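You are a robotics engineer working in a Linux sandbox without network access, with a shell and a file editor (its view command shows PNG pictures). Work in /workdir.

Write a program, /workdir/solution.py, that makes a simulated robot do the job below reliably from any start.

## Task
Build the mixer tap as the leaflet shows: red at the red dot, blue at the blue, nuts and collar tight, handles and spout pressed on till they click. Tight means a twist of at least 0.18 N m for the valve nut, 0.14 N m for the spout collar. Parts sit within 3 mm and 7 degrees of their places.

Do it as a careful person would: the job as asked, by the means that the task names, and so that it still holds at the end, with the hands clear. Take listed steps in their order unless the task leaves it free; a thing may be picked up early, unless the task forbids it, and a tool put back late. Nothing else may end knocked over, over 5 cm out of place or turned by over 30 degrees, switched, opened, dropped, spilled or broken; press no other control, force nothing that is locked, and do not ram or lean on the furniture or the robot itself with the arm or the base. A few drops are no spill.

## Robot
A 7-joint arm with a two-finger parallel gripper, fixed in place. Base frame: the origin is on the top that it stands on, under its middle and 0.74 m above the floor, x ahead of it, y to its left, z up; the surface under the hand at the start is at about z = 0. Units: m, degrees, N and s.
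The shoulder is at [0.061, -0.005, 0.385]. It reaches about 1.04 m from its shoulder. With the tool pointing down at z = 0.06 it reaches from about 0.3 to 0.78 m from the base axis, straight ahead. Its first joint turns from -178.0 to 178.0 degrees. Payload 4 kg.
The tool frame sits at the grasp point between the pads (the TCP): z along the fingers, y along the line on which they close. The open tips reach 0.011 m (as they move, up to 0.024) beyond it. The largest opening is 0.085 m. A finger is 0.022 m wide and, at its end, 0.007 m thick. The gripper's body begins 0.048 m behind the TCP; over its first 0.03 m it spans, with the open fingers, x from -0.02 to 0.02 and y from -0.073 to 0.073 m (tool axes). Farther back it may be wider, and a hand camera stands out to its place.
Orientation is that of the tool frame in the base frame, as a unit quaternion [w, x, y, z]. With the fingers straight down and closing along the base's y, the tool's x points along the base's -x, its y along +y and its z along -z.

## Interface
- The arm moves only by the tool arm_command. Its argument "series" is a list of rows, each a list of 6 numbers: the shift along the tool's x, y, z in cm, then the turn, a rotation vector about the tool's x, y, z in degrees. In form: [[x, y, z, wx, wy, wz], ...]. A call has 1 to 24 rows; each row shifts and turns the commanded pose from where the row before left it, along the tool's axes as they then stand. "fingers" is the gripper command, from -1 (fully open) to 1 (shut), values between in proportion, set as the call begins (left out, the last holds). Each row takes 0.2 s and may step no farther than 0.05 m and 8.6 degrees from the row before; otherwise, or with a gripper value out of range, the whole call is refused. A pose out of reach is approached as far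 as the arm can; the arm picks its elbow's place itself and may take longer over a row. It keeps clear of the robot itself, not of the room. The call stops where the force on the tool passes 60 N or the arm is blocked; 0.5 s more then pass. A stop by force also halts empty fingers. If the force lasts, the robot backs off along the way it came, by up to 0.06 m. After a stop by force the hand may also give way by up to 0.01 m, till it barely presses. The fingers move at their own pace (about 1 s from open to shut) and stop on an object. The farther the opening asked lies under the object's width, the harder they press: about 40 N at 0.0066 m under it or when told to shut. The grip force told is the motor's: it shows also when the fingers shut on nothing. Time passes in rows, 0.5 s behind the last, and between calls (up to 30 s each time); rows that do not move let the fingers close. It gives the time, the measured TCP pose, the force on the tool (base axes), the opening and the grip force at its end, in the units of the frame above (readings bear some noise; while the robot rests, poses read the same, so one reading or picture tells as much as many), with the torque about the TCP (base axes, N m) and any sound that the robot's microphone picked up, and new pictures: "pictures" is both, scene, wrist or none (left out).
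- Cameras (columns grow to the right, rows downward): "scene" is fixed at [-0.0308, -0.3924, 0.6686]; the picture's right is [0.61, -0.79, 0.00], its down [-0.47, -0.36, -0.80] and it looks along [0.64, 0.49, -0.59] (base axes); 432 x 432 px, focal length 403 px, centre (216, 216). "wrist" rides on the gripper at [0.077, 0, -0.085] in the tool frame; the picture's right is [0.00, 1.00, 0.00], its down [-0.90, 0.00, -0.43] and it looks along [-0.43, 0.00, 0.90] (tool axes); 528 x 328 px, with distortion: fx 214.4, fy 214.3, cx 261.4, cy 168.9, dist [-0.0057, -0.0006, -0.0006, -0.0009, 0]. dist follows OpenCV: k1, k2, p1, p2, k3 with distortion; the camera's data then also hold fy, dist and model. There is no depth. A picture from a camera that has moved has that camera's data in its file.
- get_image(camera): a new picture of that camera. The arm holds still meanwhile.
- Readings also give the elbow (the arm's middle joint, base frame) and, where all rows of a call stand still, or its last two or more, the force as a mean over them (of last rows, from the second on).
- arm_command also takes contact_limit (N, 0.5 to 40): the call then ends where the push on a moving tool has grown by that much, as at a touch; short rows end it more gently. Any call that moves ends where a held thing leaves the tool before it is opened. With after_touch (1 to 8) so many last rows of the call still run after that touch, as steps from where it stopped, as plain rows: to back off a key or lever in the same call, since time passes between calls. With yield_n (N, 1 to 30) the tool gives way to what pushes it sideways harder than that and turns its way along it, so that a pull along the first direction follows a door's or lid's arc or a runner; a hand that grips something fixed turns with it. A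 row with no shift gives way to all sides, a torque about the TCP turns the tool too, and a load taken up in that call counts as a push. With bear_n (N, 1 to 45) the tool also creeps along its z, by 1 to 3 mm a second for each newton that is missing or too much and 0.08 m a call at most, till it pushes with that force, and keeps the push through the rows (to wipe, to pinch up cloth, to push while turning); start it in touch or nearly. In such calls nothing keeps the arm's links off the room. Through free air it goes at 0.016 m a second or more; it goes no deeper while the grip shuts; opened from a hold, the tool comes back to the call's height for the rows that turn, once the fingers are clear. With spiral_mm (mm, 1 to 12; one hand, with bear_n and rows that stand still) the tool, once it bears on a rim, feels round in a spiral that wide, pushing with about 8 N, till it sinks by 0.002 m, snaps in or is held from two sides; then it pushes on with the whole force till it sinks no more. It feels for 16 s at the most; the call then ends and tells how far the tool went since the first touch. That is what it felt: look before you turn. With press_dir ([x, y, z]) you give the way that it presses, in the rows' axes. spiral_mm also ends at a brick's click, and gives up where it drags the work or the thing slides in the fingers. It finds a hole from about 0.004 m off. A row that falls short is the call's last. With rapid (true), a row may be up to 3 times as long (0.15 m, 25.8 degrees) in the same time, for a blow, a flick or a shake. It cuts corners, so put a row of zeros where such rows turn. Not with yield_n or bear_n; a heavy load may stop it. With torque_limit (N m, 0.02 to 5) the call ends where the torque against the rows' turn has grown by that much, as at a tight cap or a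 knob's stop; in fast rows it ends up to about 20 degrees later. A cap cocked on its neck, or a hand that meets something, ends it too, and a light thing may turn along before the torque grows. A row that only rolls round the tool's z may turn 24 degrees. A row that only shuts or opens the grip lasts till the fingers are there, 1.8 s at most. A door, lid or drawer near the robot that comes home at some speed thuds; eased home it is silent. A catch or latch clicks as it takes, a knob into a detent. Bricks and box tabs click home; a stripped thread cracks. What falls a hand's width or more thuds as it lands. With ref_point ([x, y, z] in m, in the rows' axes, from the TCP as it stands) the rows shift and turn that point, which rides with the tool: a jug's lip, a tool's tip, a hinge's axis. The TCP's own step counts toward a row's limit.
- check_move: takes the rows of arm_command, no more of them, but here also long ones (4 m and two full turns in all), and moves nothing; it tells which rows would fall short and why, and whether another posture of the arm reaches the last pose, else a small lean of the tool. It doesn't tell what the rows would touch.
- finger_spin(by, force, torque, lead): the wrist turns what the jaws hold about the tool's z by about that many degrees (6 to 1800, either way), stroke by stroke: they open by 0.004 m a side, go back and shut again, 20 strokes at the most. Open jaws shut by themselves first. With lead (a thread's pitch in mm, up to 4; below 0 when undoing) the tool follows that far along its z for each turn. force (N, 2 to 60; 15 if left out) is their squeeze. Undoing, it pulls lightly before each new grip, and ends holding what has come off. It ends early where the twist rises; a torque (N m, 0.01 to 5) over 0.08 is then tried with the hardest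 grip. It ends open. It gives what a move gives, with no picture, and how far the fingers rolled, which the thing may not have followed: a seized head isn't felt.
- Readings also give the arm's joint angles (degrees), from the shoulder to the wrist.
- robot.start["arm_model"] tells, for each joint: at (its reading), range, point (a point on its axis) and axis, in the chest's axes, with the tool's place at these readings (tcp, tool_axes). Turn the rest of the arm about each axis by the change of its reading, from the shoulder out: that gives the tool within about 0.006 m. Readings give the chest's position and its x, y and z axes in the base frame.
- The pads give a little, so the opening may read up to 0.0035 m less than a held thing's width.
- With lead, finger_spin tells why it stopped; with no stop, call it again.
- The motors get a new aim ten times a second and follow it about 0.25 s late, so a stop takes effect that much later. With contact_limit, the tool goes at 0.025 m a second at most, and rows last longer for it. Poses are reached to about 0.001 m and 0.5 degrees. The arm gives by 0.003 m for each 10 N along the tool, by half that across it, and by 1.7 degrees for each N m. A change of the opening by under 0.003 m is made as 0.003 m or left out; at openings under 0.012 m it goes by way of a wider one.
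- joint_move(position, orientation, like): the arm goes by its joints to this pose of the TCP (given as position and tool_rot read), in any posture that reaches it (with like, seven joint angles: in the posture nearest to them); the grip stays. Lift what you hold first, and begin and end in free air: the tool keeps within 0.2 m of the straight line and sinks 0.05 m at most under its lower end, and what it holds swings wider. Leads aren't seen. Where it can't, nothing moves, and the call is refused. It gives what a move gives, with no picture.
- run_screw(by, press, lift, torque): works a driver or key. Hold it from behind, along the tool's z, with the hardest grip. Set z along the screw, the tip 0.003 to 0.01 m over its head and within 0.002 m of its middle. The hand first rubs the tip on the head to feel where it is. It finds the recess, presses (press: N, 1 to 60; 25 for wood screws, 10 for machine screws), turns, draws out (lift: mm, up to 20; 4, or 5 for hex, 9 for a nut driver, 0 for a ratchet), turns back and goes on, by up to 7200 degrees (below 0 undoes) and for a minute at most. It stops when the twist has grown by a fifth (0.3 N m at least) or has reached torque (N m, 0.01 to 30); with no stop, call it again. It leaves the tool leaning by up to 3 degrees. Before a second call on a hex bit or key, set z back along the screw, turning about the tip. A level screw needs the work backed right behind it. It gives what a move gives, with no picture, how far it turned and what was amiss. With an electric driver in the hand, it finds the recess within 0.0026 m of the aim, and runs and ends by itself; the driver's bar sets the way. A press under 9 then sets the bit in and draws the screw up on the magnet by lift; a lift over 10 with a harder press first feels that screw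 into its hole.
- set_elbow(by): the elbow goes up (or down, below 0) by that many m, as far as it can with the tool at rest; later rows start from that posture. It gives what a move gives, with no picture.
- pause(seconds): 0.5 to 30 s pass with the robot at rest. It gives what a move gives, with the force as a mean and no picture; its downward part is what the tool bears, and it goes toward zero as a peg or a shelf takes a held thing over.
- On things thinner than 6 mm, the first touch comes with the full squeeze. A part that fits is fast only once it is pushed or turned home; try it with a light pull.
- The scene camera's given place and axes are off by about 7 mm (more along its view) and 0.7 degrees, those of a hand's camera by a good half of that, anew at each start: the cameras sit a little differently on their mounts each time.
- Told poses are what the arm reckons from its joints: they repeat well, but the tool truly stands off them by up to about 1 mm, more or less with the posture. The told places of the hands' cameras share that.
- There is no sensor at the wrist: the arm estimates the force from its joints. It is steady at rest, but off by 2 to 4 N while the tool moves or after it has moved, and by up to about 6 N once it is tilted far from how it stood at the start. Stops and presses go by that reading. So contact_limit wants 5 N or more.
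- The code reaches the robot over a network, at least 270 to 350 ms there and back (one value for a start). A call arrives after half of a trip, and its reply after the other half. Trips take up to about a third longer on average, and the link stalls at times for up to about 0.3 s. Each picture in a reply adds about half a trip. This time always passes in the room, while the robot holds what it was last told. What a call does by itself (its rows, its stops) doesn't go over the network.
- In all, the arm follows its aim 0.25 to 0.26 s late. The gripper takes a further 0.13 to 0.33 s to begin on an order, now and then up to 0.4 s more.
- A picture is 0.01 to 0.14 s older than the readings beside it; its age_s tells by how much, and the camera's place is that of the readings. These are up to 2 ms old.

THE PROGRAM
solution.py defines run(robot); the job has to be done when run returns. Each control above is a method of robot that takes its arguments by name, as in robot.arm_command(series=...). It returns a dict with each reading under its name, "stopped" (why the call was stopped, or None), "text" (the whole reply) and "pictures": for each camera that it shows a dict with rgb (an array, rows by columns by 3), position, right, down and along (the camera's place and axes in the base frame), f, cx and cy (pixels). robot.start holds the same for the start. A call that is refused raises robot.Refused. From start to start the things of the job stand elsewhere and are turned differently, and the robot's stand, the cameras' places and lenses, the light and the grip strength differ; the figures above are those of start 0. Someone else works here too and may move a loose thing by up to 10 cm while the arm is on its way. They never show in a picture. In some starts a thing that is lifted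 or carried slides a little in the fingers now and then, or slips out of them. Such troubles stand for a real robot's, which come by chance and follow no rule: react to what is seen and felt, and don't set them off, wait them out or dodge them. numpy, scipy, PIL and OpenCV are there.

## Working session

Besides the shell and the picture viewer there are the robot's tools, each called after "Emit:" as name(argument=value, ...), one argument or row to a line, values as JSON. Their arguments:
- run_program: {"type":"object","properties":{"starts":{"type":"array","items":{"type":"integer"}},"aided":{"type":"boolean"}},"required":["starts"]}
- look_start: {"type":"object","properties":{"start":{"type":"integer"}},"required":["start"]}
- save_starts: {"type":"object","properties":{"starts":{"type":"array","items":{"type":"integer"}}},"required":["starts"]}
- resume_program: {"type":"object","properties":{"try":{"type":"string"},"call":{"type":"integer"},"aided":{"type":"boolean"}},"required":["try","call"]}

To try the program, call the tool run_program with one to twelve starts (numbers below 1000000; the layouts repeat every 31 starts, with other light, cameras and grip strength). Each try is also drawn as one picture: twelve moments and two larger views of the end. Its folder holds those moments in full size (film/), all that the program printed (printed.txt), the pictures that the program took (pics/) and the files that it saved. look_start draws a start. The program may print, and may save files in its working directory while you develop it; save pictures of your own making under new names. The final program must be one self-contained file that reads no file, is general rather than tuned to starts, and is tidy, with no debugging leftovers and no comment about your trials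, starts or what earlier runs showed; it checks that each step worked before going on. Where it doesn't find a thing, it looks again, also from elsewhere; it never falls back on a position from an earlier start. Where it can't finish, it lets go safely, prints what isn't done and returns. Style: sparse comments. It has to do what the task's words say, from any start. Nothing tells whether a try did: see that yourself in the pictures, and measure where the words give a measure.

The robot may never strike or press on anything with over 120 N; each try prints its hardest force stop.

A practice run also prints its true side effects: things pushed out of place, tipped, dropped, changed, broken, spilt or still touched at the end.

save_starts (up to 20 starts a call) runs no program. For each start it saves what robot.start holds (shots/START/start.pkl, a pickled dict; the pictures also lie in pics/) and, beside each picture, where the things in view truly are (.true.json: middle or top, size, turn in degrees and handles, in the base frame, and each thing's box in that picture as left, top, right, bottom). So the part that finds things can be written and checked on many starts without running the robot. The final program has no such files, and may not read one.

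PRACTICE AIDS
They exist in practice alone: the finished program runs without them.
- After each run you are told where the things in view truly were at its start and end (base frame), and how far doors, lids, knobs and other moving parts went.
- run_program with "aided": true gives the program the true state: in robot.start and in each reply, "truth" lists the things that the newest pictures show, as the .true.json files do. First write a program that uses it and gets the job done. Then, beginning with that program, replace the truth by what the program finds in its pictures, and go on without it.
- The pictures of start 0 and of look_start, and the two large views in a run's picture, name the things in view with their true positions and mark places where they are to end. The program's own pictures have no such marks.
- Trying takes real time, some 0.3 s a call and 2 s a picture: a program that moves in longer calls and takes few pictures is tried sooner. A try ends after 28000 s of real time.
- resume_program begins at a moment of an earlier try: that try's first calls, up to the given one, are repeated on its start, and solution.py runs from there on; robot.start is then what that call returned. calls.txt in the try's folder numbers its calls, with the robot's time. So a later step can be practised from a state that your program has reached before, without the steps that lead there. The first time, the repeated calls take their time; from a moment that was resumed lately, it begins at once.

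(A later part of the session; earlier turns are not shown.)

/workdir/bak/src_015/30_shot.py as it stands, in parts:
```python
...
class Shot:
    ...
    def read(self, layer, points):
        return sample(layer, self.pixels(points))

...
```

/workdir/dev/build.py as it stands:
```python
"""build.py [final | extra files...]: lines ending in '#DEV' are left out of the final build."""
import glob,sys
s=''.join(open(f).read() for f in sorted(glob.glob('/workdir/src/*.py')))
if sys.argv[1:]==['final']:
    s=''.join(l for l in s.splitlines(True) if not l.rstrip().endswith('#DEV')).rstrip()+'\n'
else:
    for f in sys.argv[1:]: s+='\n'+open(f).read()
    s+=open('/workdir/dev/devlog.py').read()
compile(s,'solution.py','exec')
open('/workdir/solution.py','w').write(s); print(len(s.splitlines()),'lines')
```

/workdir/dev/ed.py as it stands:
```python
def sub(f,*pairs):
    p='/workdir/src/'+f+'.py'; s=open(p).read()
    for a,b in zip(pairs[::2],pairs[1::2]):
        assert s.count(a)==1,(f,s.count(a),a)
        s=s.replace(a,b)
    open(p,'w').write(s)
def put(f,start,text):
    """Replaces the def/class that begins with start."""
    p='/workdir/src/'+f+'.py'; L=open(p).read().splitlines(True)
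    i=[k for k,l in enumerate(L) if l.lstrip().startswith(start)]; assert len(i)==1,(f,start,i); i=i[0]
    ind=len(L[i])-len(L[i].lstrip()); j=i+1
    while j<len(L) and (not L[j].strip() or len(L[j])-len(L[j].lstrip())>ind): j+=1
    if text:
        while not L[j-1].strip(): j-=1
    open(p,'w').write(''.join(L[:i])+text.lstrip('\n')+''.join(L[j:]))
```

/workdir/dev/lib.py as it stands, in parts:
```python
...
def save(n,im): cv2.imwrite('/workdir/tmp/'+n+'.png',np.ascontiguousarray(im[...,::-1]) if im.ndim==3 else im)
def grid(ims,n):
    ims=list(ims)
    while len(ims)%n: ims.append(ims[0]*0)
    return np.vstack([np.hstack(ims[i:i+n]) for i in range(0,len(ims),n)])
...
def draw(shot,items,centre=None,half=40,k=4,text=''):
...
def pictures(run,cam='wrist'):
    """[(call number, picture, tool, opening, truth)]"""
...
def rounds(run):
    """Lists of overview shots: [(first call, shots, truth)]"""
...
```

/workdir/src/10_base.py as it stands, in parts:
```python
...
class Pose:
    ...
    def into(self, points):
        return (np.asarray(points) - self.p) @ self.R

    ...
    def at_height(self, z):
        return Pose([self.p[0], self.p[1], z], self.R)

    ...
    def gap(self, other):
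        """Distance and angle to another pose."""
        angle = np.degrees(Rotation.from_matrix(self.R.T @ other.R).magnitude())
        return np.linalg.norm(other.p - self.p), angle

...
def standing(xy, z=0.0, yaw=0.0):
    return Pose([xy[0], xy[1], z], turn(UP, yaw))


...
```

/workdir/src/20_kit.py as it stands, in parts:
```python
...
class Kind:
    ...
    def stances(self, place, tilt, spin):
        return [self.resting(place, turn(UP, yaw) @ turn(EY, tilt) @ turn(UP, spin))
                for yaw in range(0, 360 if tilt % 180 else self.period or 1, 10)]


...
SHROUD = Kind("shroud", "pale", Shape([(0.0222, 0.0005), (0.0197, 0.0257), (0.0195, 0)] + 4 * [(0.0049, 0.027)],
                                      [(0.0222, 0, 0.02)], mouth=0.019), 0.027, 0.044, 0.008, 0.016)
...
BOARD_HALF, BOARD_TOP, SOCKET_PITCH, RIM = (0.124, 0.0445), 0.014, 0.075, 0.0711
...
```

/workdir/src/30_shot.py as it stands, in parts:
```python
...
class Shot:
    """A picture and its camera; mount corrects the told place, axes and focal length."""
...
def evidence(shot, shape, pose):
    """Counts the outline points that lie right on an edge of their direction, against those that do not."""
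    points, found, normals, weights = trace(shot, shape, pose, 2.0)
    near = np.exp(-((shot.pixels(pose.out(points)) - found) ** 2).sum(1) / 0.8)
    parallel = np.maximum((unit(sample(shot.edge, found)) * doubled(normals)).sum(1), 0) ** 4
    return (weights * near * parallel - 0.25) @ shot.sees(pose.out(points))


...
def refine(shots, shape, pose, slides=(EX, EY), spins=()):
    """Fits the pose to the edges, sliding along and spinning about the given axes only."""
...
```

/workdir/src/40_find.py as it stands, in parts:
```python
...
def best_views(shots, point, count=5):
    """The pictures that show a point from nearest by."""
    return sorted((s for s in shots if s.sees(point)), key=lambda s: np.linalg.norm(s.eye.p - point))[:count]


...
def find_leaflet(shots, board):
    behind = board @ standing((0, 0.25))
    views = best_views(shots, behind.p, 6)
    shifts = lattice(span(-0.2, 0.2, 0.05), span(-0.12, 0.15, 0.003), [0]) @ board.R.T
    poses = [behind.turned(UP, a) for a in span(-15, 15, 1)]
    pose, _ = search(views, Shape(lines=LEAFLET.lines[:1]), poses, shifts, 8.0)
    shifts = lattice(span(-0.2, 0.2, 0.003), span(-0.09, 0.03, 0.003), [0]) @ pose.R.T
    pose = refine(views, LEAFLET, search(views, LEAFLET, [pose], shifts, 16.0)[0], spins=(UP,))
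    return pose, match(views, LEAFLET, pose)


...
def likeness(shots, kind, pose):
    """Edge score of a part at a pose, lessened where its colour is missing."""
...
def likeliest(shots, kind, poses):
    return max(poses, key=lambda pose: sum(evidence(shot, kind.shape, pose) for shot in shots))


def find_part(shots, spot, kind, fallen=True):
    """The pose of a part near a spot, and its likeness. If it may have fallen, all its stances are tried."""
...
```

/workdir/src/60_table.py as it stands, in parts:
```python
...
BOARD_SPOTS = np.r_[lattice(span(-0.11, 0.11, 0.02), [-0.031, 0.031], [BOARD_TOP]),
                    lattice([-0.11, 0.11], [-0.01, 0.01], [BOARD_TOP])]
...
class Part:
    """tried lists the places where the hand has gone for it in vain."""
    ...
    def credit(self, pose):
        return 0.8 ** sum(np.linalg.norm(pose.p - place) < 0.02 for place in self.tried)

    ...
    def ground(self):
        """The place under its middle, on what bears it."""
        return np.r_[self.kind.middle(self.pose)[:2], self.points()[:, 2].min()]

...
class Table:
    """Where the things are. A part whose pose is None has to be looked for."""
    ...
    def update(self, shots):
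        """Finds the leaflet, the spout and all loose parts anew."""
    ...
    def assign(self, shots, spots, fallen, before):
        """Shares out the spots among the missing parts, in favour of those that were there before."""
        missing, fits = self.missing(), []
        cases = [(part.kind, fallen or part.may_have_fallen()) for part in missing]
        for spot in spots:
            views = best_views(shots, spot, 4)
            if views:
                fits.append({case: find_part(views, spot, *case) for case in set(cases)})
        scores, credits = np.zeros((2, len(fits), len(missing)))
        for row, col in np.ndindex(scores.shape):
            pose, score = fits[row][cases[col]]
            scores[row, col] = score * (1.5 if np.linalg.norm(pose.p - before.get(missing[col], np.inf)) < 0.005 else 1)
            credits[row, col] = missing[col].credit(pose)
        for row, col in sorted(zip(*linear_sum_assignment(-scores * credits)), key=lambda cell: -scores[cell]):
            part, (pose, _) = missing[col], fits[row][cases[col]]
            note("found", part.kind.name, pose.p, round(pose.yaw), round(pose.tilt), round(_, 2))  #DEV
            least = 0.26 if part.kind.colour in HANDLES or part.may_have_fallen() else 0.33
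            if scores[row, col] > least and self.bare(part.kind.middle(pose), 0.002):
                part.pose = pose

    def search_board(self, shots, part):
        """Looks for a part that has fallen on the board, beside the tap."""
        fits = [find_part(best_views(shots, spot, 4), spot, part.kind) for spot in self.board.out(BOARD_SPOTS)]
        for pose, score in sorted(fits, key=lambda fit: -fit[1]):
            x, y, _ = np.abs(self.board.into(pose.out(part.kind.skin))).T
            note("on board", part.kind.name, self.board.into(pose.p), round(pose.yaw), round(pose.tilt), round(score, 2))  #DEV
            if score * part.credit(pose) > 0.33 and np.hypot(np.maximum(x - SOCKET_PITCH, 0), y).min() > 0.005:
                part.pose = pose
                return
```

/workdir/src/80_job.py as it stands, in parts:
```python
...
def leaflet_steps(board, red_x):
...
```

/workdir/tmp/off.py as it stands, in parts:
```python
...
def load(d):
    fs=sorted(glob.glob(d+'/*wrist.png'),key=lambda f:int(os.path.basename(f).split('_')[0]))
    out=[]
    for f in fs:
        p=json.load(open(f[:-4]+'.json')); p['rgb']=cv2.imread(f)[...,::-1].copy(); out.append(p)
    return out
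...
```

View /workdir/tmp/a.png

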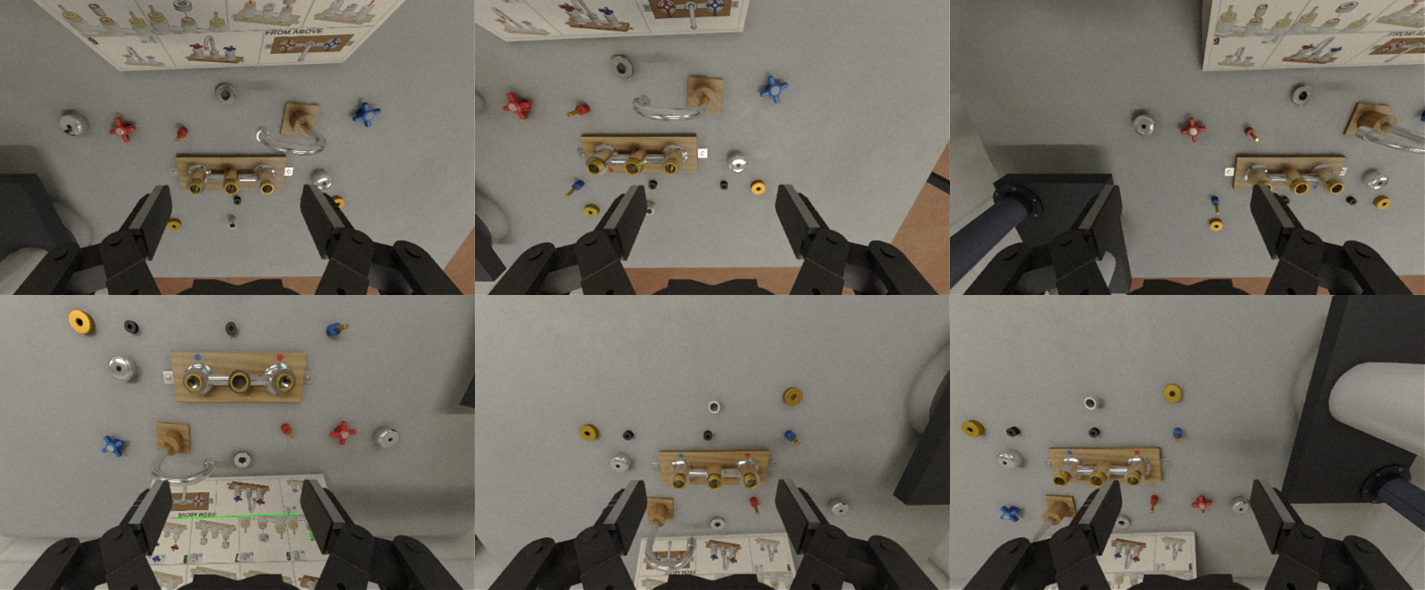

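```bash
cd /workdir && sed -i 's/span(-0.09, 0.03, 0.003)/span(-0.18, 0.03, 0.003)/' src/40_find.py && cat > tmp/lf2.py <<'EOF'
exec(open('/workdir/dev/lib.py').read())
import os
for r in sorted(glob.glob('runs/04[6-8]_*')+glob.glob('runs/05[03]_*')+['runs/025_start58']):
    if not os.path.exists(r+'/log.pkl'): continue
    mount,board,out=rounds(r[5:])
    if not out: continue
    shots=[Shot(p,mount,t,w) for n,p,t,w,tr in out[0]]
    T=[x for o in out[0] for x in o[4] if 'leaflet' in x['name']][0]
    t0=time.time(); pose,sc=find_leaflet(shots,board)
    true=standing(T['centre'],0,T['yaw'])@standing((0,-0.0975))
    print(r[14:],'%.2f %dmm %.1fs'%(sc,1e3*pose.gap(true)[0],time.time()-t0),end=' | ')
EOF
python tmp/lf2.py; python dev/build.py
```

```text
58 0.89 0mm 0.6s | 78 0.83 1mm 0.5s | 81 0.82 1mm 0.4s | 86 0.74 2mm 0.5s | 87 0.84 0mm 0.4s | 88 0.77 0mm 0.5s | 89 0.92 1mm 0.5s | 90 0.69 1mm 0.4s | 91 0.86 1mm 0.5s | 92 0.80 2mm 0.5s | 93 0.87 1mm 0.5s | 94 0.87 3mm 0.5s | 95 0.87 1mm 0.5s | 100 0.72 2mm 0.5s | 91 0.85 1mm 0.5s | 96 0.84 1mm 0.3s | 97 0.82 0mm 0.4s | 98 0.70 1mm 0.5s | 99 0.79 2mm 0.4s | 101 0.86 0mm 0.4s | 102 0.79 1mm 0.5s | 103 0.87 1mm 0.5s | 104 0.84 0mm 0.4s | 105 0.88 2mm 0.4s | 106 0.86 0mm 0.4s | 107 0.67 1mm 0.4s | 108 0.86 0mm 0.4s | 109 0.84 1mm 0.4s | 110 0.83 1mm 0.4s | 111 0.88 1mm 0.3s | 50012 0.71 1mm 0.4s | 1863 lines
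```

Emit:
run_program(
  starts=[112,113,114,115,116,117],
  aided=true,
)

```text
start 112: the program ran to its end; ended at 953 s after 525 calls; force stops 0; side effects: none; picture: runs/054_start112/film.png
truly, at the start (base frame, m): seat seal middle [0.359, 0.39, 0.007], turned 6.0 degrees; red cartridge middle [0.527, 0.171, 0.027], turned -34.0 degrees; valve shroud middle [0.354, 0.036, 0.014], turned -171.0 degrees; seat seal middle [0.653, 0.224, 0.007], turned 72.0 degrees; blue cartridge middle [0.289, 0.133, 0.027], turned -2.0 degrees; valve shroud middle [0.867, 0.369, 0.014], turned 179.0 degrees; spout bush middle [0.52, 0.11, 0.014], turned -117.0 degrees; valve nut middle [0.279, 0.332, 0.007], turned 131.0 degrees; red tap handle middle [0.285, 0.424, 0.014], turned -93.0 degrees; valve nut middle [0.823, 0.196, 0.007], turned 136.0 degrees; blue tap handle middle [0.758, 0.325, 0.014], turned 101.0 degrees; spout collar middle [0.443, 0.371, 0.007], turned 98.0 degrees; swan spout middle [0.57, 0.399, 0.089], turned -64.0 degrees
truly, at the end (base frame, m): valve shroud middle [0.435, 0.281, 0.074], turned -141.0 degrees; valve shroud middle [0.586, 0.28, 0.074], turned -81.0 degrees; red tap handle middle [0.435, 0.28, 0.104], turned -90.0 degrees; blue tap handle middle [0.585, 0.279, 0.104], turned 88.0 degrees; spout collar middle [0.51, 0.28, 0.071], turned 68.0 degrees; swan spout middle [0.509, 0.234, 0.129], turned -1.0 degrees; spout block middle [0.614, 0.418, 0.024], turned 25.0 degrees; leaflet middle [0.554, 0.597, 0.133], turned 2.0 degrees
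The tap is built.

start 113: the program ran to its end; ended at 1562 s after 830 calls; force stops 0; side effects: none; picture: runs/054_start113/film.png
truly, at the start (base frame, m): seat seal middle [0.125, -0.227, 0.007], turned 141.0 degrees; red cartridge middle [0.218, -0.717, 0.027], turned 139.0 degrees; valve shroud middle [0.285, -0.175, 0.014], turned -102.0 degrees; seat seal middle [0.168, -0.49, 0.007], turned -36.0 degrees; blue cartridge middle [0.209, -0.286, 0.027], turned -112.0 degrees; valve shroud middle [0.09, -0.574, 0.014], turned -19.0 degrees; spout bush middle [0.292, -0.691, 0.014], turned 121.0 degrees; valve nut middle [0.311, -0.087, 0.007], turned 120.0 degrees; red tap handle middle [0.337, -0.256, 0.014], turned -113.0 degrees; valve nut middle [0.219, -0.766, 0.007], turned 175.0 degrees; blue tap handle middle [0.36, -0.674, 0.014], turned 25.0 degrees; spout collar middle [0.304, -0.403, 0.007], turned -111.0 degrees; swan spout middle [0.392, -0.53, 0.089], turned 171.0 degrees
truly, at the end (base frame, m): valve shroud middle [0.231, -0.535, 0.074], turned -126.0 degrees; valve shroud middle [0.23, -0.386, 0.074], turned 1.0 degrees; red tap handle middle [0.231, -0.385, 0.104], turned -90.0 degrees; blue tap handle middle [0.231, -0.535, 0.104], turned 91.0 degrees; spout collar middle [0.23, -0.46, 0.071], turned -174.0 degrees; swan spout middle [0.185, -0.46, 0.129], turned -90.0 degrees; spout block middle [0.385, -0.576, 0.024], turned -99.0 degrees; leaflet middle [0.568, -0.41, 0.133], turned -91.0 degrees
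Trying the seal again: stopped in row 4: the held thing left the tool; the commanded pose is now the measured one.
Trying the shroud again: stopped in row 18: the held thing left the tool; the commanded pose is now the measured one.
Trying the shroud again: the shroud is not where it was.
Trying the shroud again: stopped in row 3: the force on the tool changed by as much as was asked; the commanded pose now lies on the row's line, as far along as the tool got.
Trying the shroud again: stopped in row 8: the held thing left the tool; the commanded pose is now the measured one.
Trying the shroud again: the shroud is not where it was.
Trying the shroud again: the shroud is not where it was.
Trying the shroud again: the shroud is not where it was.
The tap is built.

start 114: the program ran to its end; ended at 876 s after 476 calls; force stops 0; side effects: none; picture: runs/054_start114/film.png
truly, at the start (base frame, m): seat seal middle [0.536, 0.589, 0.007], turned -3.0 degrees; red cartridge middle [0.332, 0.02, 0.027], turned -11.0 degrees; valve shroud middle [0.419, 0.309, 0.014], turned 113.0 degrees; seat seal middle [0.298, 0.267, 0.007], turned -83.0 degrees; blue cartridge middle [0.381, 0.233, 0.027], turned -65.0 degrees; valve shroud middle [0.223, 0.128, 0.014], turned -80.0 degrees; spout bush middle [0.642, 0.328, 0.014], turned -137.0 degrees; valve nut middle [0.463, 0.49, 0.007], turned 47.0 degrees; red tap handle middle [0.702, 0.274, 0.014], turned -175.0 degrees; valve nut middle [0.351, -0.12, 0.007], turned -135.0 degrees; blue tap handle middle [0.49, -0.053, 0.014], turned 34.0 degrees; spout collar middle [0.62, 0.196, 0.007], turned 100.0 degrees; swan spout middle [0.542, 0.117, 0.089], turned 143.0 degrees; spout block middle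 [0.513, 0.08, 0.024], turned -127.0 degrees; leaflet middle [0.755, 0.073, 0.133], turned -138.0 degrees
truly, at the end (base frame, m): valve shroud middle [0.527, 0.272, 0.074], turned 91.0 degrees; valve shroud middle [0.421, 0.166, 0.074], turned -96.0 degrees; red tap handle middle [0.527, 0.271, 0.104], turned 134.0 degrees; blue tap handle middle [0.421, 0.166, 0.104], turned -45.0 degrees; spout collar middle [0.474, 0.219, 0.071], turned 102.0 degrees; swan spout middle [0.441, 0.251, 0.129], turned -134.0 degrees; spout block middle [0.512, 0.081, 0.024], turned -129.0 degrees; leaflet middle [0.755, 0.073, 0.133], turned -138.0 degrees
The tap is built.

start 115: the program ran to its end; ended at 1010 s after 567 calls; force stops 0; side effects: none; picture: runs/054_start115/film.png
truly, at the start (base frame, m): seat seal middle [0.527, 0.288, 0.007], turned 13.0 degrees; red cartridge middle [0.912, 0.235, 0.027], turned 19.0 degrees; valve shroud middle [0.21, 0.277, 0.014], turned -22.0 degrees; seat seal middle [0.478, 0.309, 0.007], turned 169.0 degrees; blue cartridge middle [0.499, 0.135, 0.027], turned 123.0 degrees; valve shroud middle [0.729, 0.048, 0.014], turned -43.0 degrees; spout bush middle [0.52, 0.077, 0.014], turned -70.0 degrees; valve nut middle [0.26, 0.038, 0.007], turned -118.0 degrees; red tap handle middle [0.351, 0.244, 0.014], turned -94.0 degrees; valve nut middle [0.824, 0.258, 0.007], turned -14.0 degrees; blue tap handle middle [0.748, 0.205, 0.014], turned -84.0 degrees; spout collar middle [0.621, 0.338, 0.007], turned 12.0 degrees; swan spout middle [0.678, 0.35, 0.089], turned -78.0 degrees; spout block middle [0.724, 0.359, 0.024], turned 12.0 degrees
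truly, at the end (base frame, m): valve shroud middle [0.635, 0.23, 0.074], turned -62.0 degrees; valve shroud middle [0.486, 0.23, 0.074], turned -13.0 degrees; red tap handle middle [0.485, 0.229, 0.104], turned -90.0 degrees; blue tap handle middle [0.634, 0.23, 0.104], turned -90.0 degrees; spout collar middle [0.56, 0.23, 0.071], turned -88.0 degrees; swan spout middle [0.56, 0.184, 0.129], turned 0.0 degrees; spout block middle [0.723, 0.362, 0.024], turned 10.0 degrees; leaflet middle [0.582, 0.542, 0.133], turned -7.0 degrees
Trying the collar again: the spout is not where it was.
The tap is built.

start 116: the program ran to its end; ended at 884 s after 498 calls; force stops 0; side effects: none; picture: runs/054_start116/film.png
truly, at the start (base frame, m): seat seal middle [0.405, 0.141, 0.007], turned 163.0 degrees; red cartridge middle [0.751, 0.32, 0.027], turned -58.0 degrees; valve shroud middle [0.332, 0.138, 0.014], turned -72.0 degrees; seat seal middle [0.568, 0.06, 0.007], turned 147.0 degrees; blue cartridge middle [0.375, 0.063, 0.027], turned -153.0 degrees; valve shroud middle [0.662, 0.114, 0.014], turned 35.0 degrees; spout bush middle [0.134, 0.33, 0.014], turned -70.0 degrees; valve nut middle [0.197, 0.062, 0.007], turned -155.0 degrees; red tap handle middle [0.231, 0.256, 0.014], turned 98.0 degrees; valve nut middle [0.732, 0.164, 0.007], turned -28.0 degrees; blue tap handle middle [0.657, 0.216, 0.014], turned -168.0 degrees; spout collar middle [0.393, 0.318, 0.007], turned 144.0 degrees; swan spout middle [0.499, 0.329, 0.089], turned -76.0 degrees
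truly, at the end (base frame, m): valve shroud middle [0.386, 0.23, 0.074], turned -62.0 degrees; valve shroud middle [0.535, 0.23, 0.074], turned 55.0 degrees; red tap handle middle [0.385, 0.23, 0.104], turned 90.0 degrees; blue tap handle middle [0.535, 0.23, 0.104], turned 180.0 degrees; spout collar middle [0.46, 0.23, 0.071], turned 94.0 degrees; swan spout middle [0.46, 0.184, 0.129], turned 0.0 degrees; spout block middle [0.546, 0.339, 0.024], turned 11.0 degrees; leaflet middle [0.532, 0.523, 0.133], turned 2.0 degrees
The tap is built.

start 117: the program ran to its end; ended at 964 s after 545 calls; force stops 0; side effects: none; picture: runs/054_start117/film.png
truly, at the start (base frame, m): seat seal middle [0.46, 0.069, 0.007], turned -16.0 degrees; red cartridge middle [0.713, 0.259, 0.027], turned -67.0 degrees; valve shroud middle [0.233, 0.106, 0.014], turned -65.0 degrees; seat seal middle [0.726, 0.324, 0.007], turned 2.0 degrees; blue cartridge middle [0.502, 0.125, 0.027], turned -157.0 degrees; valve shroud middle [0.658, 0.152, 0.014], turned -114.0 degrees; spout bush middle [0.172, 0.232, 0.014], turned 160.0 degrees; valve nut middle [0.136, 0.29, 0.007], turned 80.0 degrees; red tap handle middle [0.3, 0.337, 0.014], turned 26.0 degrees; valve nut middle [0.757, 0.155, 0.007], turned -6.0 degrees; blue tap handle middle [0.661, 0.36, 0.014], turned -106.0 degrees; spout collar middle [0.387, 0.33, 0.007], turned 135.0 degrees; swan spout middle [0.502, 0.347, 0.089], turned -100.0 degrees
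truly, at the end (base frame, m): valve shroud middle [0.535, 0.23, 0.074], turned -65.0 degrees; valve shroud middle [0.385, 0.23, 0.074], turned -84.0 degrees; red tap handle middle [0.385, 0.23, 0.104], turned 0.0 degrees; blue tap handle middle [0.535, 0.23, 0.104], turned -90.0 degrees; spout collar middle [0.46, 0.23, 0.071], turned 95.0 degrees; swan spout middle [0.461, 0.184, 0.129], turned 1.0 degrees; spout block middle [0.548, 0.338, 0.024], turned -10.0 degrees; leaflet middle [0.55, 0.518, 0.133], turned 3.0 degrees
The tap is built.
```

```bash
cd /workdir && ls -la runs/054_start113 | head; cp -r src bak/src_054; awk '/STEP shroud/,/STEP red handle/' runs/054_start113/notes.txt | grep -E "^(STEP|TROUBLE|sight|SAY|found shroud|on board|in hand|hold|lowered|check)" | cut -c1-190; grep -E "^sight spout" runs/054_start115/notes.txt | cut -c1-160
```

```text
total 41940
drwxr-xr-x   4 agent agent     4096 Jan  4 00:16 .
drwxr-xr-x 155 agent agent     4096 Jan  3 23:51 ..
-rw-r--r--   1 agent agent    19539 Jan  1  1970 calls.txt
drwxr-xr-x   2 agent agent     4096 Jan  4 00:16 film
-rw-r--r--   1 agent agent  1007102 Jan  1  1970 film.png
-rw-r--r--   1 agent agent 41677789 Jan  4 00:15 log.pkl
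-rw-r--r--   1 agent agent   101179 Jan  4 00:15 notes.txt
drwxr-xr-x   2 agent agent    20480 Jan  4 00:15 pics
-rw-r--r--   1 agent agent      771 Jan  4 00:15 printed.txt
STEP shroud 0
sight shroud [ 0.09   -0.5734  0.    ] [0.5125 0.1653 0.    ] 0 0.6 TRUE [0.09, -0.574] yaw -19.0 tilt 0 z [0.0, 0.027]
in hand [-0.4695  0.1526 29.8151] 0.0439
hold [-0.6391  0.186  -0.    ] 0.62 best 0.62 at 0 0.0439 [ 0.2301 -0.3845  0.116 ] TRUE [0.23, -0.385] yaw 1.0 tilt 0 z [0.116, 0.143]
lowered 0.1 [ 1.1654 -0.2881] aimed [0. 0.] True
check shroud dz 0.7 0.58/0.0 TRUE [0.23, -0.386] yaw 1.0 tilt 0 z [0.06, 0.087]
STEP shroud 0
sight shroud [ 0.2838 -0.1743  0.    ] [-0.5063  0.4725  0.    ] 0 0.69 TRUE [0.285, -0.175] yaw -102.0 tilt 0 z [0.0, 0.027]
in hand [ 3.6424  0.1714 29.5223] 0.0435
TROUBLE stopped in row 18: the held thing left the tool; the commanded pose is now the measured one
found shroud [-0.1892 -0.1359  0.022 ] 80 90 0.74
SAY close 90 
sight shroud [-0.1664 -0.1334  0.022 ] [5.8808 5.8536 0.    ] 57 0.09 
TROUBLE the shroud is not where it was
found shroud [-0.1882 -0.1361  0.022 ] 81 90 0.79
on board shroud [0.106 0.017 0.036] 3 90 0.37
SAY close 90 
sight shroud [ 0.2431 -0.5582  0.036 ] [-9.4726 -5.7962  0.    ] -2 0.32 
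TROUBLE stopped in row 3: the force on the tool changed by as much as was asked; the commanded pose now lies on the row's line, as far along as the tool got
found shroud [ 0.2977 -0.357   0.027 ] 180 180 0.63
SAY close 180 
sight shroud [ 0.2965 -0.3581  0.027 ] [-1.1704 -1.018   0.    ] 180 0.57 
in hand [-7.4502  0.1395  5.8169] 0.0432
TROUBLE stopped in row 8: the held thing left the tool; the commanded pose is now the measured one
found shroud [-0.1886 -0.1365  0.022 ] 81 90 0.75
SAY close 90 86] yaw 1.0 tilt 0 z [0.06, 0.087]
sight shroud [-0.1661 -0.1361  0.022 ] [6.3041 3.1782 0.    ] 60 0.09 TRUE [0.23, -0.386] yaw 1.0 tilt 0 z [0.06, 0.087]
TROUBLE the shroud is not where it was
found shroud [-0.1887 -0.1357  0.022 ] 81 90 0.78
on board shroud [0.0337 0.0189 0.036 ] 1 90 0.43
SAY close 90 86] yaw 1.0 tilt 0 z [0.06, 0.087]
sight shroud [ 0.2417 -0.4933  0.036 ] [-11.6316   2.9906   0.    ] 15 0.22 TRUE [0.23, -0.386] yaw 1.0 tilt 0 z [0.06, 0.087]
TROUBLE the shroud is not where it was
found shroud [-0.1888 -0.1365  0.022 ] 80 90 0.75
on board shroud [-0.0961  0.0207  0.036 ] -7 90 0.39
SAY close 90 86] yaw 1.0 tilt 0 z [0.06, 0.087]
sight shroud [ 0.251  -0.3766  0.036 ] [  0.711  -13.1829   0.    ] 19 0.28 TRUE [0.23, -0.386] yaw 1.0 tilt 0 z [0.06, 0.087]
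TROUBLE the shroud is not where it was
found shroud [ 0.4452 -0.319   0.027 ] 180 180 0.54
SAY close 180 yaw -104.0 tilt 180 z [0.0, 0.027]
sight shroud [ 0.4448 -0.3199  0.027 ] [ 0.4866 -0.5941  0.    ] 180 0.86 TRUE [0.445, -0.32] yaw -104.0 tilt 180 z [0.0, 0.027]
in hand [10.0134  0.1757  9.8324] 0.0439
sight shroud [ 0.0367 -0.54    0.0222] [ 0.2656 -0.8595  0.    ] -92 0.64 TRUE [0.05, -0.541] yaw 90.0 tilt 90 z [-0.009, 0.053]
in hand [ 9.6757  0.1996 27.4978] 0.0439
sight shroud [ 0.1098 -0.4197  0.    ] [0.5019 0.5469 0.    ] -61 0.61 TRUE [0.109, -0.42] yaw -138.0 tilt 0 z [0.0, 0.027]
in hand [ 0.2075  0.1898 29.732 ] 0.0435
hold [-0.1341  0.4028  0.    ] 0.16 best 0.42 at 0 0.0435 [ 0.2291 -0.534   0.1163] TRUE [0.229, -0.534] yaw -125.0 tilt 1 z [0.105, 0.133]
sight shroud [ 0.1096 -0.5405  0.    ] [-0.3636 -0.0158  0.    ] -69 0.61 TRUE [0.11, -0.54] yaw -145.0 tilt 0 z [0.0, 0.027]
in hand [-0.3436  0.1998 29.9701] 0.0435
hold [-1.1548 -0.8676  0.    ] 0.62 best 0.62 at 0 0.0435 [ 0.2289 -0.5346  0.1154] TRUE [0.229, -0.535] yaw -126.0 tilt 0 z [0.117, 0.144]
lowered -1.1 [0.3201 0.743 ] aimed [0. 0.] True
check shroud dz 2.8 0.47/0.0 TRUE [0.231, -0.535] yaw -126.0 tilt 0 z [0.06, 0.087]
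STEP red handle 0
sight spout [0.7241 0.3596 0.006 ] [0.8122 1.2374 0.    ] -168 0.27 TRUE [0.678, 0.35] yaw -78.0 tilt 1 z [0.006, 0.173]
sight spout [0.7241 0.3614 0.006 ] [0.7466 3.2125 0.    ] -169 0.29 TRUE [0.678, 0.35] yaw -78.0 tilt 1 z [0.006, 0.173]
sight spout [0.7228 0.3626 0.006 ] [-1.2838  1.1705  0.    ] 141 0.37 TRUE [0.686, 0.391] yaw -128.0 tilt 1 z [0.006, 0.172]
```

```bash
cd /workdir && cp runs/054_start113/log.pkl tmp/log113.pkl && cat > tmp/g.py <<'EOF'
exec(open('/workdir/dev/lib.py').read())
mount,board,out=rounds('054_start113')
print([o[0][0] for o in out]); print(board.into([-0.189,-0.136,0]))
pickle.dump((mount,(board.p,board.R),[[(n,dict(p,rgb=cv2.imencode('.png',p['rgb'])[1]),(t.p,t.R),w,tr) for n,p,t,w,tr in o] for o in out]),open('tmp/r113.pkl','wb'))
ims=[]
for o in out[2:]:
    print(o[0][0],{(tuple(x['centre']),x['tilt']) for q in o for x in q[4] if 'shroud' in x['name']})
shots=[Shot(p,mount,t,w) for n,p,t,w,tr in out[2]]
spot=np.array([-0.187,-0.123,0]); views=best_views(shots,spot,4); print(len(views))
pose,sc=find_part(views,spot,SHROUD); print(pose.p,sc)
ims=[draw(s,[(SHROUD.shape,pose)],k=1.4) for s in views[:2]]
ims+=[draw(s,[],k=1.4) for s in best_views(shots,np.array([0.2977,-0.357,0]),4-len(ims))]
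save('a',grid(ims,2))
EOF
python tmp/g.py
```

```text
[4, 54, 458, 492, 529, 569, 604, 637, 671]
[-0.3229 -0.4189  0.    ]
458 set()
492 set()
529 set()
569 {((0.23, -0.386, 0.074), 0), ((0.445, -0.32, 0.014), 180)}
604 {((0.23, -0.386, 0.074), 0), ((0.445, -0.32, 0.014), 180)}
637 {((0.23, -0.386, 0.074), 0), ((0.445, -0.32, 0.014), 180)}
671 {((0.23, -0.386, 0.074), 0), ((0.445, -0.32, 0.014), 180)}
1
[-0.1892 -0.136   0.022 ] 0.7405456691018124
```

View /workdir/tmp/a.png

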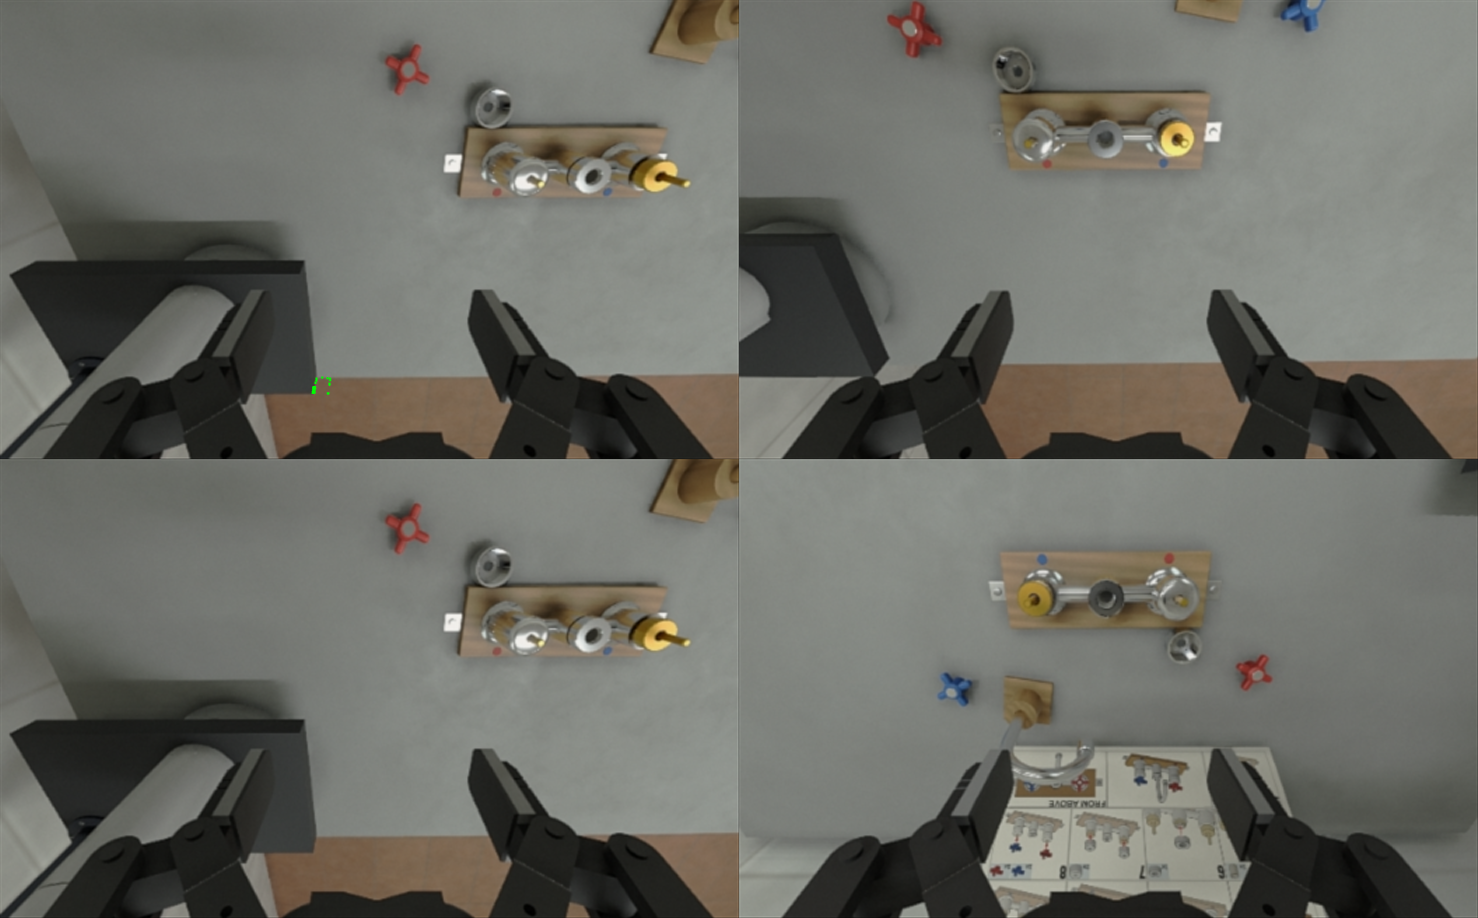

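```bash
cd /workdir && cat > tmp/e.py <<'EOF'
import sys; sys.path.insert(0,'/workdir/dev')
from ed import *
sub('60_table','            if views:\n','            if len(views) > 1:\n')
put('60_table','def search_board','''
    def search_board(self, shots, part):
        """Looks for a part on the board, beside the tap, and takes it to be there if it shows better than elsewhere."""
        best = 0.33
        if part.pose:
            views = best_views(shots, part.ground(), 4) or shots
            best = max(best, likeness(views, part.kind, part.pose) * part.credit(part.pose))
        for spot in self.board.out(BOARD_SPOTS):
            pose, score = find_part(best_views(shots, spot, 4), spot, part.kind)
            x, y, _ = np.abs(self.board.into(pose.out(part.kind.skin))).T
            if score * part.credit(pose) > best and np.hypot(np.maximum(x - SOCKET_PITCH, 0), y).min() > 0.005:
                note("on board", part.kind.name, self.board.into(pose.p), round(pose.yaw), round(pose.tilt), round(score, 2))  #DEV
                part.pose, best = pose, score * part.credit(pose)
''')
EOF
python tmp/e.py; cat > tmp/g2.py <<'EOF'
exec(open('/workdir/dev/lib.py').read())
import os
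mount,board,out=pickle.load(open('tmp/r113.pkl','rb')); board=Pose(*board)
def note(*a):
    if a[0] in('on board',) or a[:2]==('found','shroud'): print('  ',*a)
for o in out[2:]:
    shots=[Shot(dict(p,rgb=cv2.imdecode(p['rgb'],1)),mount,Pose(*t),w) for n,p,t,w,tr in o]
    tb=Table(board); steps=leaflet_steps(board,-0.075)
    for st in steps[:9]:
        part=[p for p in tb.parts if p.kind is st.kind and not p.fitted][0]; part.fitted=True; part.pose=st.place.at_height(st.home)
    part=[p for p in tb.parts if p.kind is SHROUD and not p.fitted][0]; part.touched=True
    print(o[0][0]); tb.update(shots)
    if o is out[2]: part.tried=(part.pose.p,); tb.update(shots); print('   after a vain try',part.pose.p)
least=[]
for r in sorted(glob.glob('runs/04[6-8]_*')+glob.glob('runs/05[034]_*')):
    if not os.path.exists(r+'/log.pkl'): continue
    mount,board,out=rounds(r[5:])
    shots=[Shot(p,mount,t,w) for n,p,t,w,tr in out[0]]
    C={tuple(x['centre']) for o in out[0] for x in o[4] if 'leaflet' not in x['name']}
    least.append(min(len(best_views(shots,np.array(c)*(1,1,0),12)) for c in C))
print('fewest views of a part',sorted(least))
EOF
python tmp/g2.py; python dev/build.py
```

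```text
458
   found shroud [ 0.2976 -0.3567  0.027 ] 180 180 0.65
   found shroud [ 0.2976 -0.3567  0.027 ] 180 180 0.65
   after a vain try [ 0.2976 -0.3567  0.027 ]
492
   found shroud [ 0.2973 -0.3568  0.027 ] 180 180 0.63
529
   found shroud [ 0.2976 -0.3571  0.027 ] 180 180 0.63
569
   found shroud [ 0.4457 -0.3129  0.022 ] 2 90 0.47
604
   found shroud [ 0.4457 -0.324   0.022 ] -4 90 0.52
637
   found shroud [ 0.4461 -0.3124  0.022 ] 1 90 0.49
671
   found shroud [ 0.4452 -0.319   0.027 ] 180 180 0.54
fewest views of a part [6, 6, 6, 6, 6, 6, 6, 6, 6, 6, 6, 6, 7, 7, 7, 7, 7, 7, 7, 7, 7, 7, 8, 8, 8, 8, 8, 8, 8, 8, 8, 8, 8, 8, 9, 9]
1866 lines
```

```bash
cd /workdir; cat > tmp/g3.py <<'EOF'
exec(open('/workdir/dev/lib.py').read())
import os,shutil
os.makedirs('tmp/l113',exist_ok=True)
if not os.path.exists('tmp/l113/log.pkl'):
    src=[f for f in ('tmp/log113.pkl','runs/054_start113/log.pkl') if os.path.exists(f)][0]; os.symlink(os.path.abspath(src),'tmp/l113/log.pkl')
mount,board,out=pickle.load(open('tmp/r113.pkl','rb')); board=Pose(*board)
n,p,t,w,tr=[x for x in pictures('tmp/l113') if x[0]>out[-1][-1][0]][0]; close=Shot(p,mount,t,w); print(n,t.p)
for o in out[5:]:
    shots=[Shot(dict(p,rgb=cv2.imdecode(p['rgb'],1)),mount,Pose(*t),w) for n,p,t,w,tr in o]
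    spot=np.array([0.449,-0.32,0]); far,_=find_part(best_views(shots,spot,4),spot,SHROUD)
    spot=Part(SHROUD,far).ground(); views=[close]+best_views(shots,spot,4)
    pose=likeliest(views,SHROUD,[far,find_part(views,spot,SHROUD)[0]])
    true=refine(views,SHROUD.shape,SHROUD.stances(np.array([0.445,-0.32,0]),180,0)[0])
    print(o[0][0],far.tilt,spot,'->',pose.p,pose.tilt,np.round([evidence(v,SHROUD.shape,pose) for v in views]),'true',np.round([evidence(v,SHROUD.shape,true) for v in views]))
EOF
python tmp/g3.py
```

```text
697 [ 0.445  -0.3189  0.1191]
569 89.99999999999999 [ 0.4592 -0.3123  0.    ] -> [ 0.4445 -0.3191  0.027 ] 180.0 [-7. -5. -3.  9.  0.] true [-7. -1. -2.  9. -0.]
604 89.99999999999999 [ 0.4591 -0.3251 -0.    ] -> [ 0.4445 -0.3192  0.027 ] 180.0 [-6. -2. -2. 12.  0.] true [-7. -0. -2. 12. -0.]
637 180.0 [ 0.4452 -0.3189  0.    ] -> [ 0.4446 -0.3189  0.027 ] 180.0 [-9. -7.  0. 10. -2.] true [-9. -4. -0. 11. -1.]
671 180.0 [ 0.4452 -0.319   0.    ] -> [ 0.4443 -0.3193  0.027 ] 180.0 [ 1. 25. -8.  5. -9.] true [ 0. 25. -8.  5. -9.]
```

Emit:
run_program(
  starts=[113,118,119,120,121,122],
  aided=true,
)

```text
start 113: the program ran to its end; ended at 982 s after 546 calls; force stops 0; side effects: none; picture: runs/055_start113/film.png
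truly, at the start (base frame, m): seat seal middle [0.125, -0.227, 0.007], turned 141.0 degrees; red cartridge middle [0.218, -0.717, 0.027], turned 139.0 degrees; valve shroud middle [0.285, -0.175, 0.014], turned -102.0 degrees; seat seal middle [0.168, -0.49, 0.007], turned -36.0 degrees; blue cartridge middle [0.209, -0.286, 0.027], turned -112.0 degrees; valve shroud middle [0.09, -0.574, 0.014], turned -19.0 degrees; spout bush middle [0.292, -0.691, 0.014], turned 121.0 degrees; valve nut middle [0.311, -0.087, 0.007], turned 120.0 degrees; red tap handle middle [0.337, -0.256, 0.014], turned -113.0 degrees; valve nut middle [0.219, -0.766, 0.007], turned 175.0 degrees; blue tap handle middle [0.36, -0.674, 0.014], turned 25.0 degrees; spout collar middle [0.304, -0.403, 0.007], turned -111.0 degrees; swan spout middle [0.392, -0.53, 0.089], turned 171.0 degrees
truly, at the end (base frame, m): valve shroud middle [0.231, -0.535, 0.074], turned -91.0 degrees; valve shroud middle [0.23, -0.385, 0.074], turned 1.0 degrees; red tap handle middle [0.231, -0.385, 0.104], turned -89.0 degrees; blue tap handle middle [0.23, -0.534, 0.104], turned 90.0 degrees; spout collar middle [0.23, -0.46, 0.071], turned -172.0 degrees; swan spout middle [0.185, -0.46, 0.129], turned -90.0 degrees; spout block middle [0.385, -0.576, 0.024], turned -99.0 degrees; leaflet middle [0.564, -0.41, 0.133], turned -91.0 degrees
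Trying the seal again: stopped in row 5: the held thing left the tool; the commanded pose is now the measured one.
The tap is built.

start 118: the program ran to its end; ended at 1252 s after 726 calls; force stops 0; side effects: none; picture: runs/055_start118/film.png
truly, at the start (base frame, m): seat seal middle [0.433, -0.001, 0.007], turned -144.0 degrees; red cartridge middle [0.798, 0.356, 0.027], turned -20.0 degrees; valve shroud middle [0.31, 0.358, 0.014], turned -73.0 degrees; seat seal middle [0.567, 0.081, 0.007], turned 166.0 degrees; blue cartridge middle [0.245, 0.373, 0.027], turned -71.0 degrees; valve shroud middle [0.482, 0.139, 0.014], turned -10.0 degrees; spout bush middle [0.395, 0.123, 0.014], turned -144.0 degrees; valve nut middle [0.332, 0.013, 0.007], turned 105.0 degrees; red tap handle middle [0.297, 0.17, 0.014], turned 112.0 degrees; valve nut middle [0.767, 0.204, 0.007], turned -153.0 degrees; blue tap handle middle [0.656, 0.377, 0.014], turned -104.0 degrees; spout collar middle [0.308, 0.278, 0.007], turned -38.0 degrees; swan spout middle [0.506, 0.377, 0.089], turned -72.0 degrees; leaflet middle [0.497, 0.555, 0.133], turned 1.0 degrees; spout block middle [0.551, 0.392, 0.024], turned 18.0 degrees
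truly, at the end (base frame, m): valve shroud middle [0.586, 0.23, 0.074], turned -107.0 degrees; valve shroud middle [0.436, 0.23, 0.074], turned -39.0 degrees; red tap handle middle [0.435, 0.23, 0.104], turned 90.0 degrees; blue tap handle middle [0.585, 0.23, 0.104], turned -90.0 degrees; spout collar middle [0.51, 0.23, 0.071], turned -57.0 degrees; swan spout middle [0.512, 0.184, 0.129], turned 2.0 degrees; spout block middle [0.55, 0.391, 0.024], turned 18.0 degrees; leaflet middle [0.497, 0.555, 0.133], turned 1.0 degrees
Trying the nut again: the nut does not find its seat.
Trying the nut again: stopped in row 4: the held thing left the tool; the commanded pose is now the measured one.
Trying the shroud again: the fingers did not get the shroud.
The tap is built.

start 119: the program ran to its end; ended at 1104 s after 619 calls; force stops 0; side effects: none; picture: runs/055_start119/film.png
truly, at the start (base frame, m): seat seal middle [0.337, 0.051, 0.007], turned 124.0 degrees; red cartridge middle [0.749, 0.213, 0.027], turned -35.0 degrees; valve shroud middle [0.623, 0.071, 0.014], turned 96.0 degrees; seat seal middle [0.829, 0.114, 0.007], turned 100.0 degrees; blue cartridge middle [0.227, 0.257, 0.027], turned -124.0 degrees; valve shroud middle [0.845, 0.178, 0.014], turned -114.0 degrees; spout bush middle [0.481, 0.078, 0.014], turned 1.0 degrees; valve nut middle [0.354, -0.054, 0.007], turned 40.0 degrees; red tap handle middle [0.332, 0.262, 0.014], turned -54.0 degrees; valve nut middle [0.745, -0.032, 0.007], turned 113.0 degrees; blue tap handle middle [0.844, 0.288, 0.014], turned -127.0 degrees; spout collar middle [0.471, 0.27, 0.007], turned -154.0 degrees; swan spout middle [0.646, 0.283, 0.089], turned -76.0 degrees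; spout block middle [0.691, 0.294, 0.024], turned 14.0 degrees
truly, at the end (base frame, m): valve shroud middle [0.485, 0.18, 0.074], turned 117.0 degrees; valve shroud middle [0.635, 0.18, 0.074], turned -125.0 degrees; red tap handle middle [0.485, 0.18, 0.104], turned -90.0 degrees; blue tap handle middle [0.634, 0.179, 0.104], turned -90.0 degrees; spout collar middle [0.56, 0.18, 0.071], turned 176.0 degrees; swan spout middle [0.559, 0.134, 0.129], turned -2.0 degrees; spout block middle [0.695, 0.295, 0.024], turned 14.0 degrees; leaflet middle [0.564, 0.502, 0.133], turned 3.0 degrees
Trying the shroud again: stopped in row 4: the held thing left the tool; the commanded pose is now the measured one.
Trying the shroud again: the hand cannot get at the shroud.
The tap is built.

start 120: the program ran to its end; ended at 1019 s after 592 calls; force stops 0; side effects: none; picture: runs/055_start120/film.png
truly, at the start (base frame, m): seat seal middle [0.227, 0.314, 0.007], turned -174.0 degrees; red cartridge middle [0.701, 0.336, 0.027], turned 159.0 degrees; valve shroud middle [0.317, 0.388, 0.014], turned -81.0 degrees; seat seal middle [0.793, 0.231, 0.007], turned 117.0 degrees; blue cartridge middle [0.335, 0.097, 0.027], turned -39.0 degrees; valve shroud middle [0.602, 0.059, 0.014], turned 19.0 degrees; spout bush middle [0.332, 0.159, 0.014], turned 63.0 degrees; valve nut middle [0.164, 0.074, 0.007], turned -149.0 degrees; red tap handle middle [0.19, 0.231, 0.014], turned -126.0 degrees; valve nut middle [0.676, 0.263, 0.007], turned -166.0 degrees; blue tap handle middle [0.696, 0.396, 0.014], turned 96.0 degrees; spout collar middle [0.32, 0.317, 0.007], turned -75.0 degrees; swan spout middle [0.522, 0.323, 0.089], turned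 -71.0 degrees
truly, at the end (base frame, m): valve shroud middle [0.386, 0.23, 0.074], turned -101.0 degrees; valve shroud middle [0.535, 0.23, 0.074], turned 39.0 degrees; red tap handle middle [0.385, 0.23, 0.104], turned -90.0 degrees; blue tap handle middle [0.534, 0.229, 0.104], turned 91.0 degrees; spout collar middle [0.46, 0.23, 0.071], turned -105.0 degrees; swan spout middle [0.46, 0.184, 0.129], turned -1.0 degrees; spout block middle [0.566, 0.338, 0.024], turned 19.0 degrees; leaflet middle [0.576, 0.544, 0.133], turned 1.0 degrees
The tap is built.

start 121: the program ran to its end; ended at 1134 s after 664 calls; force stops 0; side effects: none; picture: runs/055_start121/film.png
truly, at the start (base frame, m): seat seal middle [0.376, 0.389, 0.007], turned -49.0 degrees; red cartridge middle [0.885, 0.079, 0.027], turned 77.0 degrees; valve shroud middle [0.397, 0.155, 0.014], turned 65.0 degrees; seat seal middle [0.551, 0.137, 0.007], turned 15.0 degrees; blue cartridge middle [0.293, 0.308, 0.027], turned -52.0 degrees; valve shroud middle [0.686, 0.016, 0.014], turned -106.0 degrees; spout bush middle [0.409, -0.019, 0.014], turned -54.0 degrees; valve nut middle [0.282, 0.081, 0.007], turned -163.0 degrees; red tap handle middle [0.454, 0.33, 0.014], turned 92.0 degrees; valve nut middle [0.849, 0.199, 0.007], turned 80.0 degrees; blue tap handle middle [0.846, 0.316, 0.014], turned 153.0 degrees; spout collar middle [0.531, 0.335, 0.007], turned 29.0 degrees; swan spout middle [0.643, 0.378, 0.089], turned -118.0 degrees; leaflet middle [0.55, 0.563, 0.133], turned 1.0 degrees
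truly, at the end (base frame, m): valve shroud middle [0.486, 0.23, 0.074], turned 75.0 degrees; valve shroud middle [0.635, 0.23, 0.074], turned -86.0 degrees; red tap handle middle [0.485, 0.23, 0.104], turned 90.0 degrees; blue tap handle middle [0.634, 0.23, 0.104], turned -90.0 degrees; spout collar middle [0.56, 0.23, 0.071], turned 67.0 degrees; swan spout middle [0.56, 0.184, 0.129], turned -1.0 degrees; spout block middle [0.686, 0.356, 0.024], turned -28.0 degrees; leaflet middle [0.55, 0.563, 0.133], turned 1.0 degrees
Trying the bush again: stopped in row 9: the held thing left the tool; the commanded pose is now the measured one.
The tap is built.

start 122: the program ran to its end; ended at 913 s after 510 calls; force stops 0; side effects: none; picture: runs/055_start122/film.png
truly, at the start (base frame, m): seat seal middle [0.533, 0.015, 0.007], turned 147.0 degrees; red cartridge middle [0.564, 0.137, 0.027], turned 40.0 degrees; valve shroud middle [0.191, 0.173, 0.014], turned -135.0 degrees; seat seal middle [0.532, 0.231, 0.007], turned -134.0 degrees; blue cartridge middle [0.299, 0.055, 0.027], turned -106.0 degrees; valve shroud middle [0.66, 0.527, 0.014], turned 132.0 degrees; spout bush middle [0.626, 0.32, 0.014], turned -92.0 degrees; valve nut middle [0.396, -0.046, 0.007], turned -90.0 degrees; red tap handle middle [0.255, 0.23, 0.014], turned 144.0 degrees; valve nut middle [0.58, 0.498, 0.007], turned -142.0 degrees; blue tap handle middle [0.555, 0.569, 0.014], turned -44.0 degrees; spout collar middle [0.327, 0.294, 0.007], turned 49.0 degrees; swan spout middle [0.381, 0.391, 0.089], turned -66.0 degrees; spout block middle [0.424, 0.41, 0.024], turned 24.0 degrees; leaflet middle [0.214, 0.461, 0.133], turned 44.0 degrees
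truly, at the end (base frame, m): valve shroud middle [0.392, 0.223, 0.074], turned -129.0 degrees; valve shroud middle [0.499, 0.329, 0.074], turned 127.0 degrees; red tap handle middle [0.392, 0.223, 0.104], turned 46.0 degrees; blue tap handle middle [0.498, 0.328, 0.104], turned -135.0 degrees; spout collar middle [0.445, 0.276, 0.071], turned -43.0 degrees; swan spout middle [0.478, 0.244, 0.129], turned 46.0 degrees; spout block middle [0.424, 0.411, 0.024], turned 24.0 degrees; leaflet middle [0.214, 0.461, 0.133], turned 44.0 degrees
Trying the nut again: the fingers did not get the nut.
The tap is built.
```

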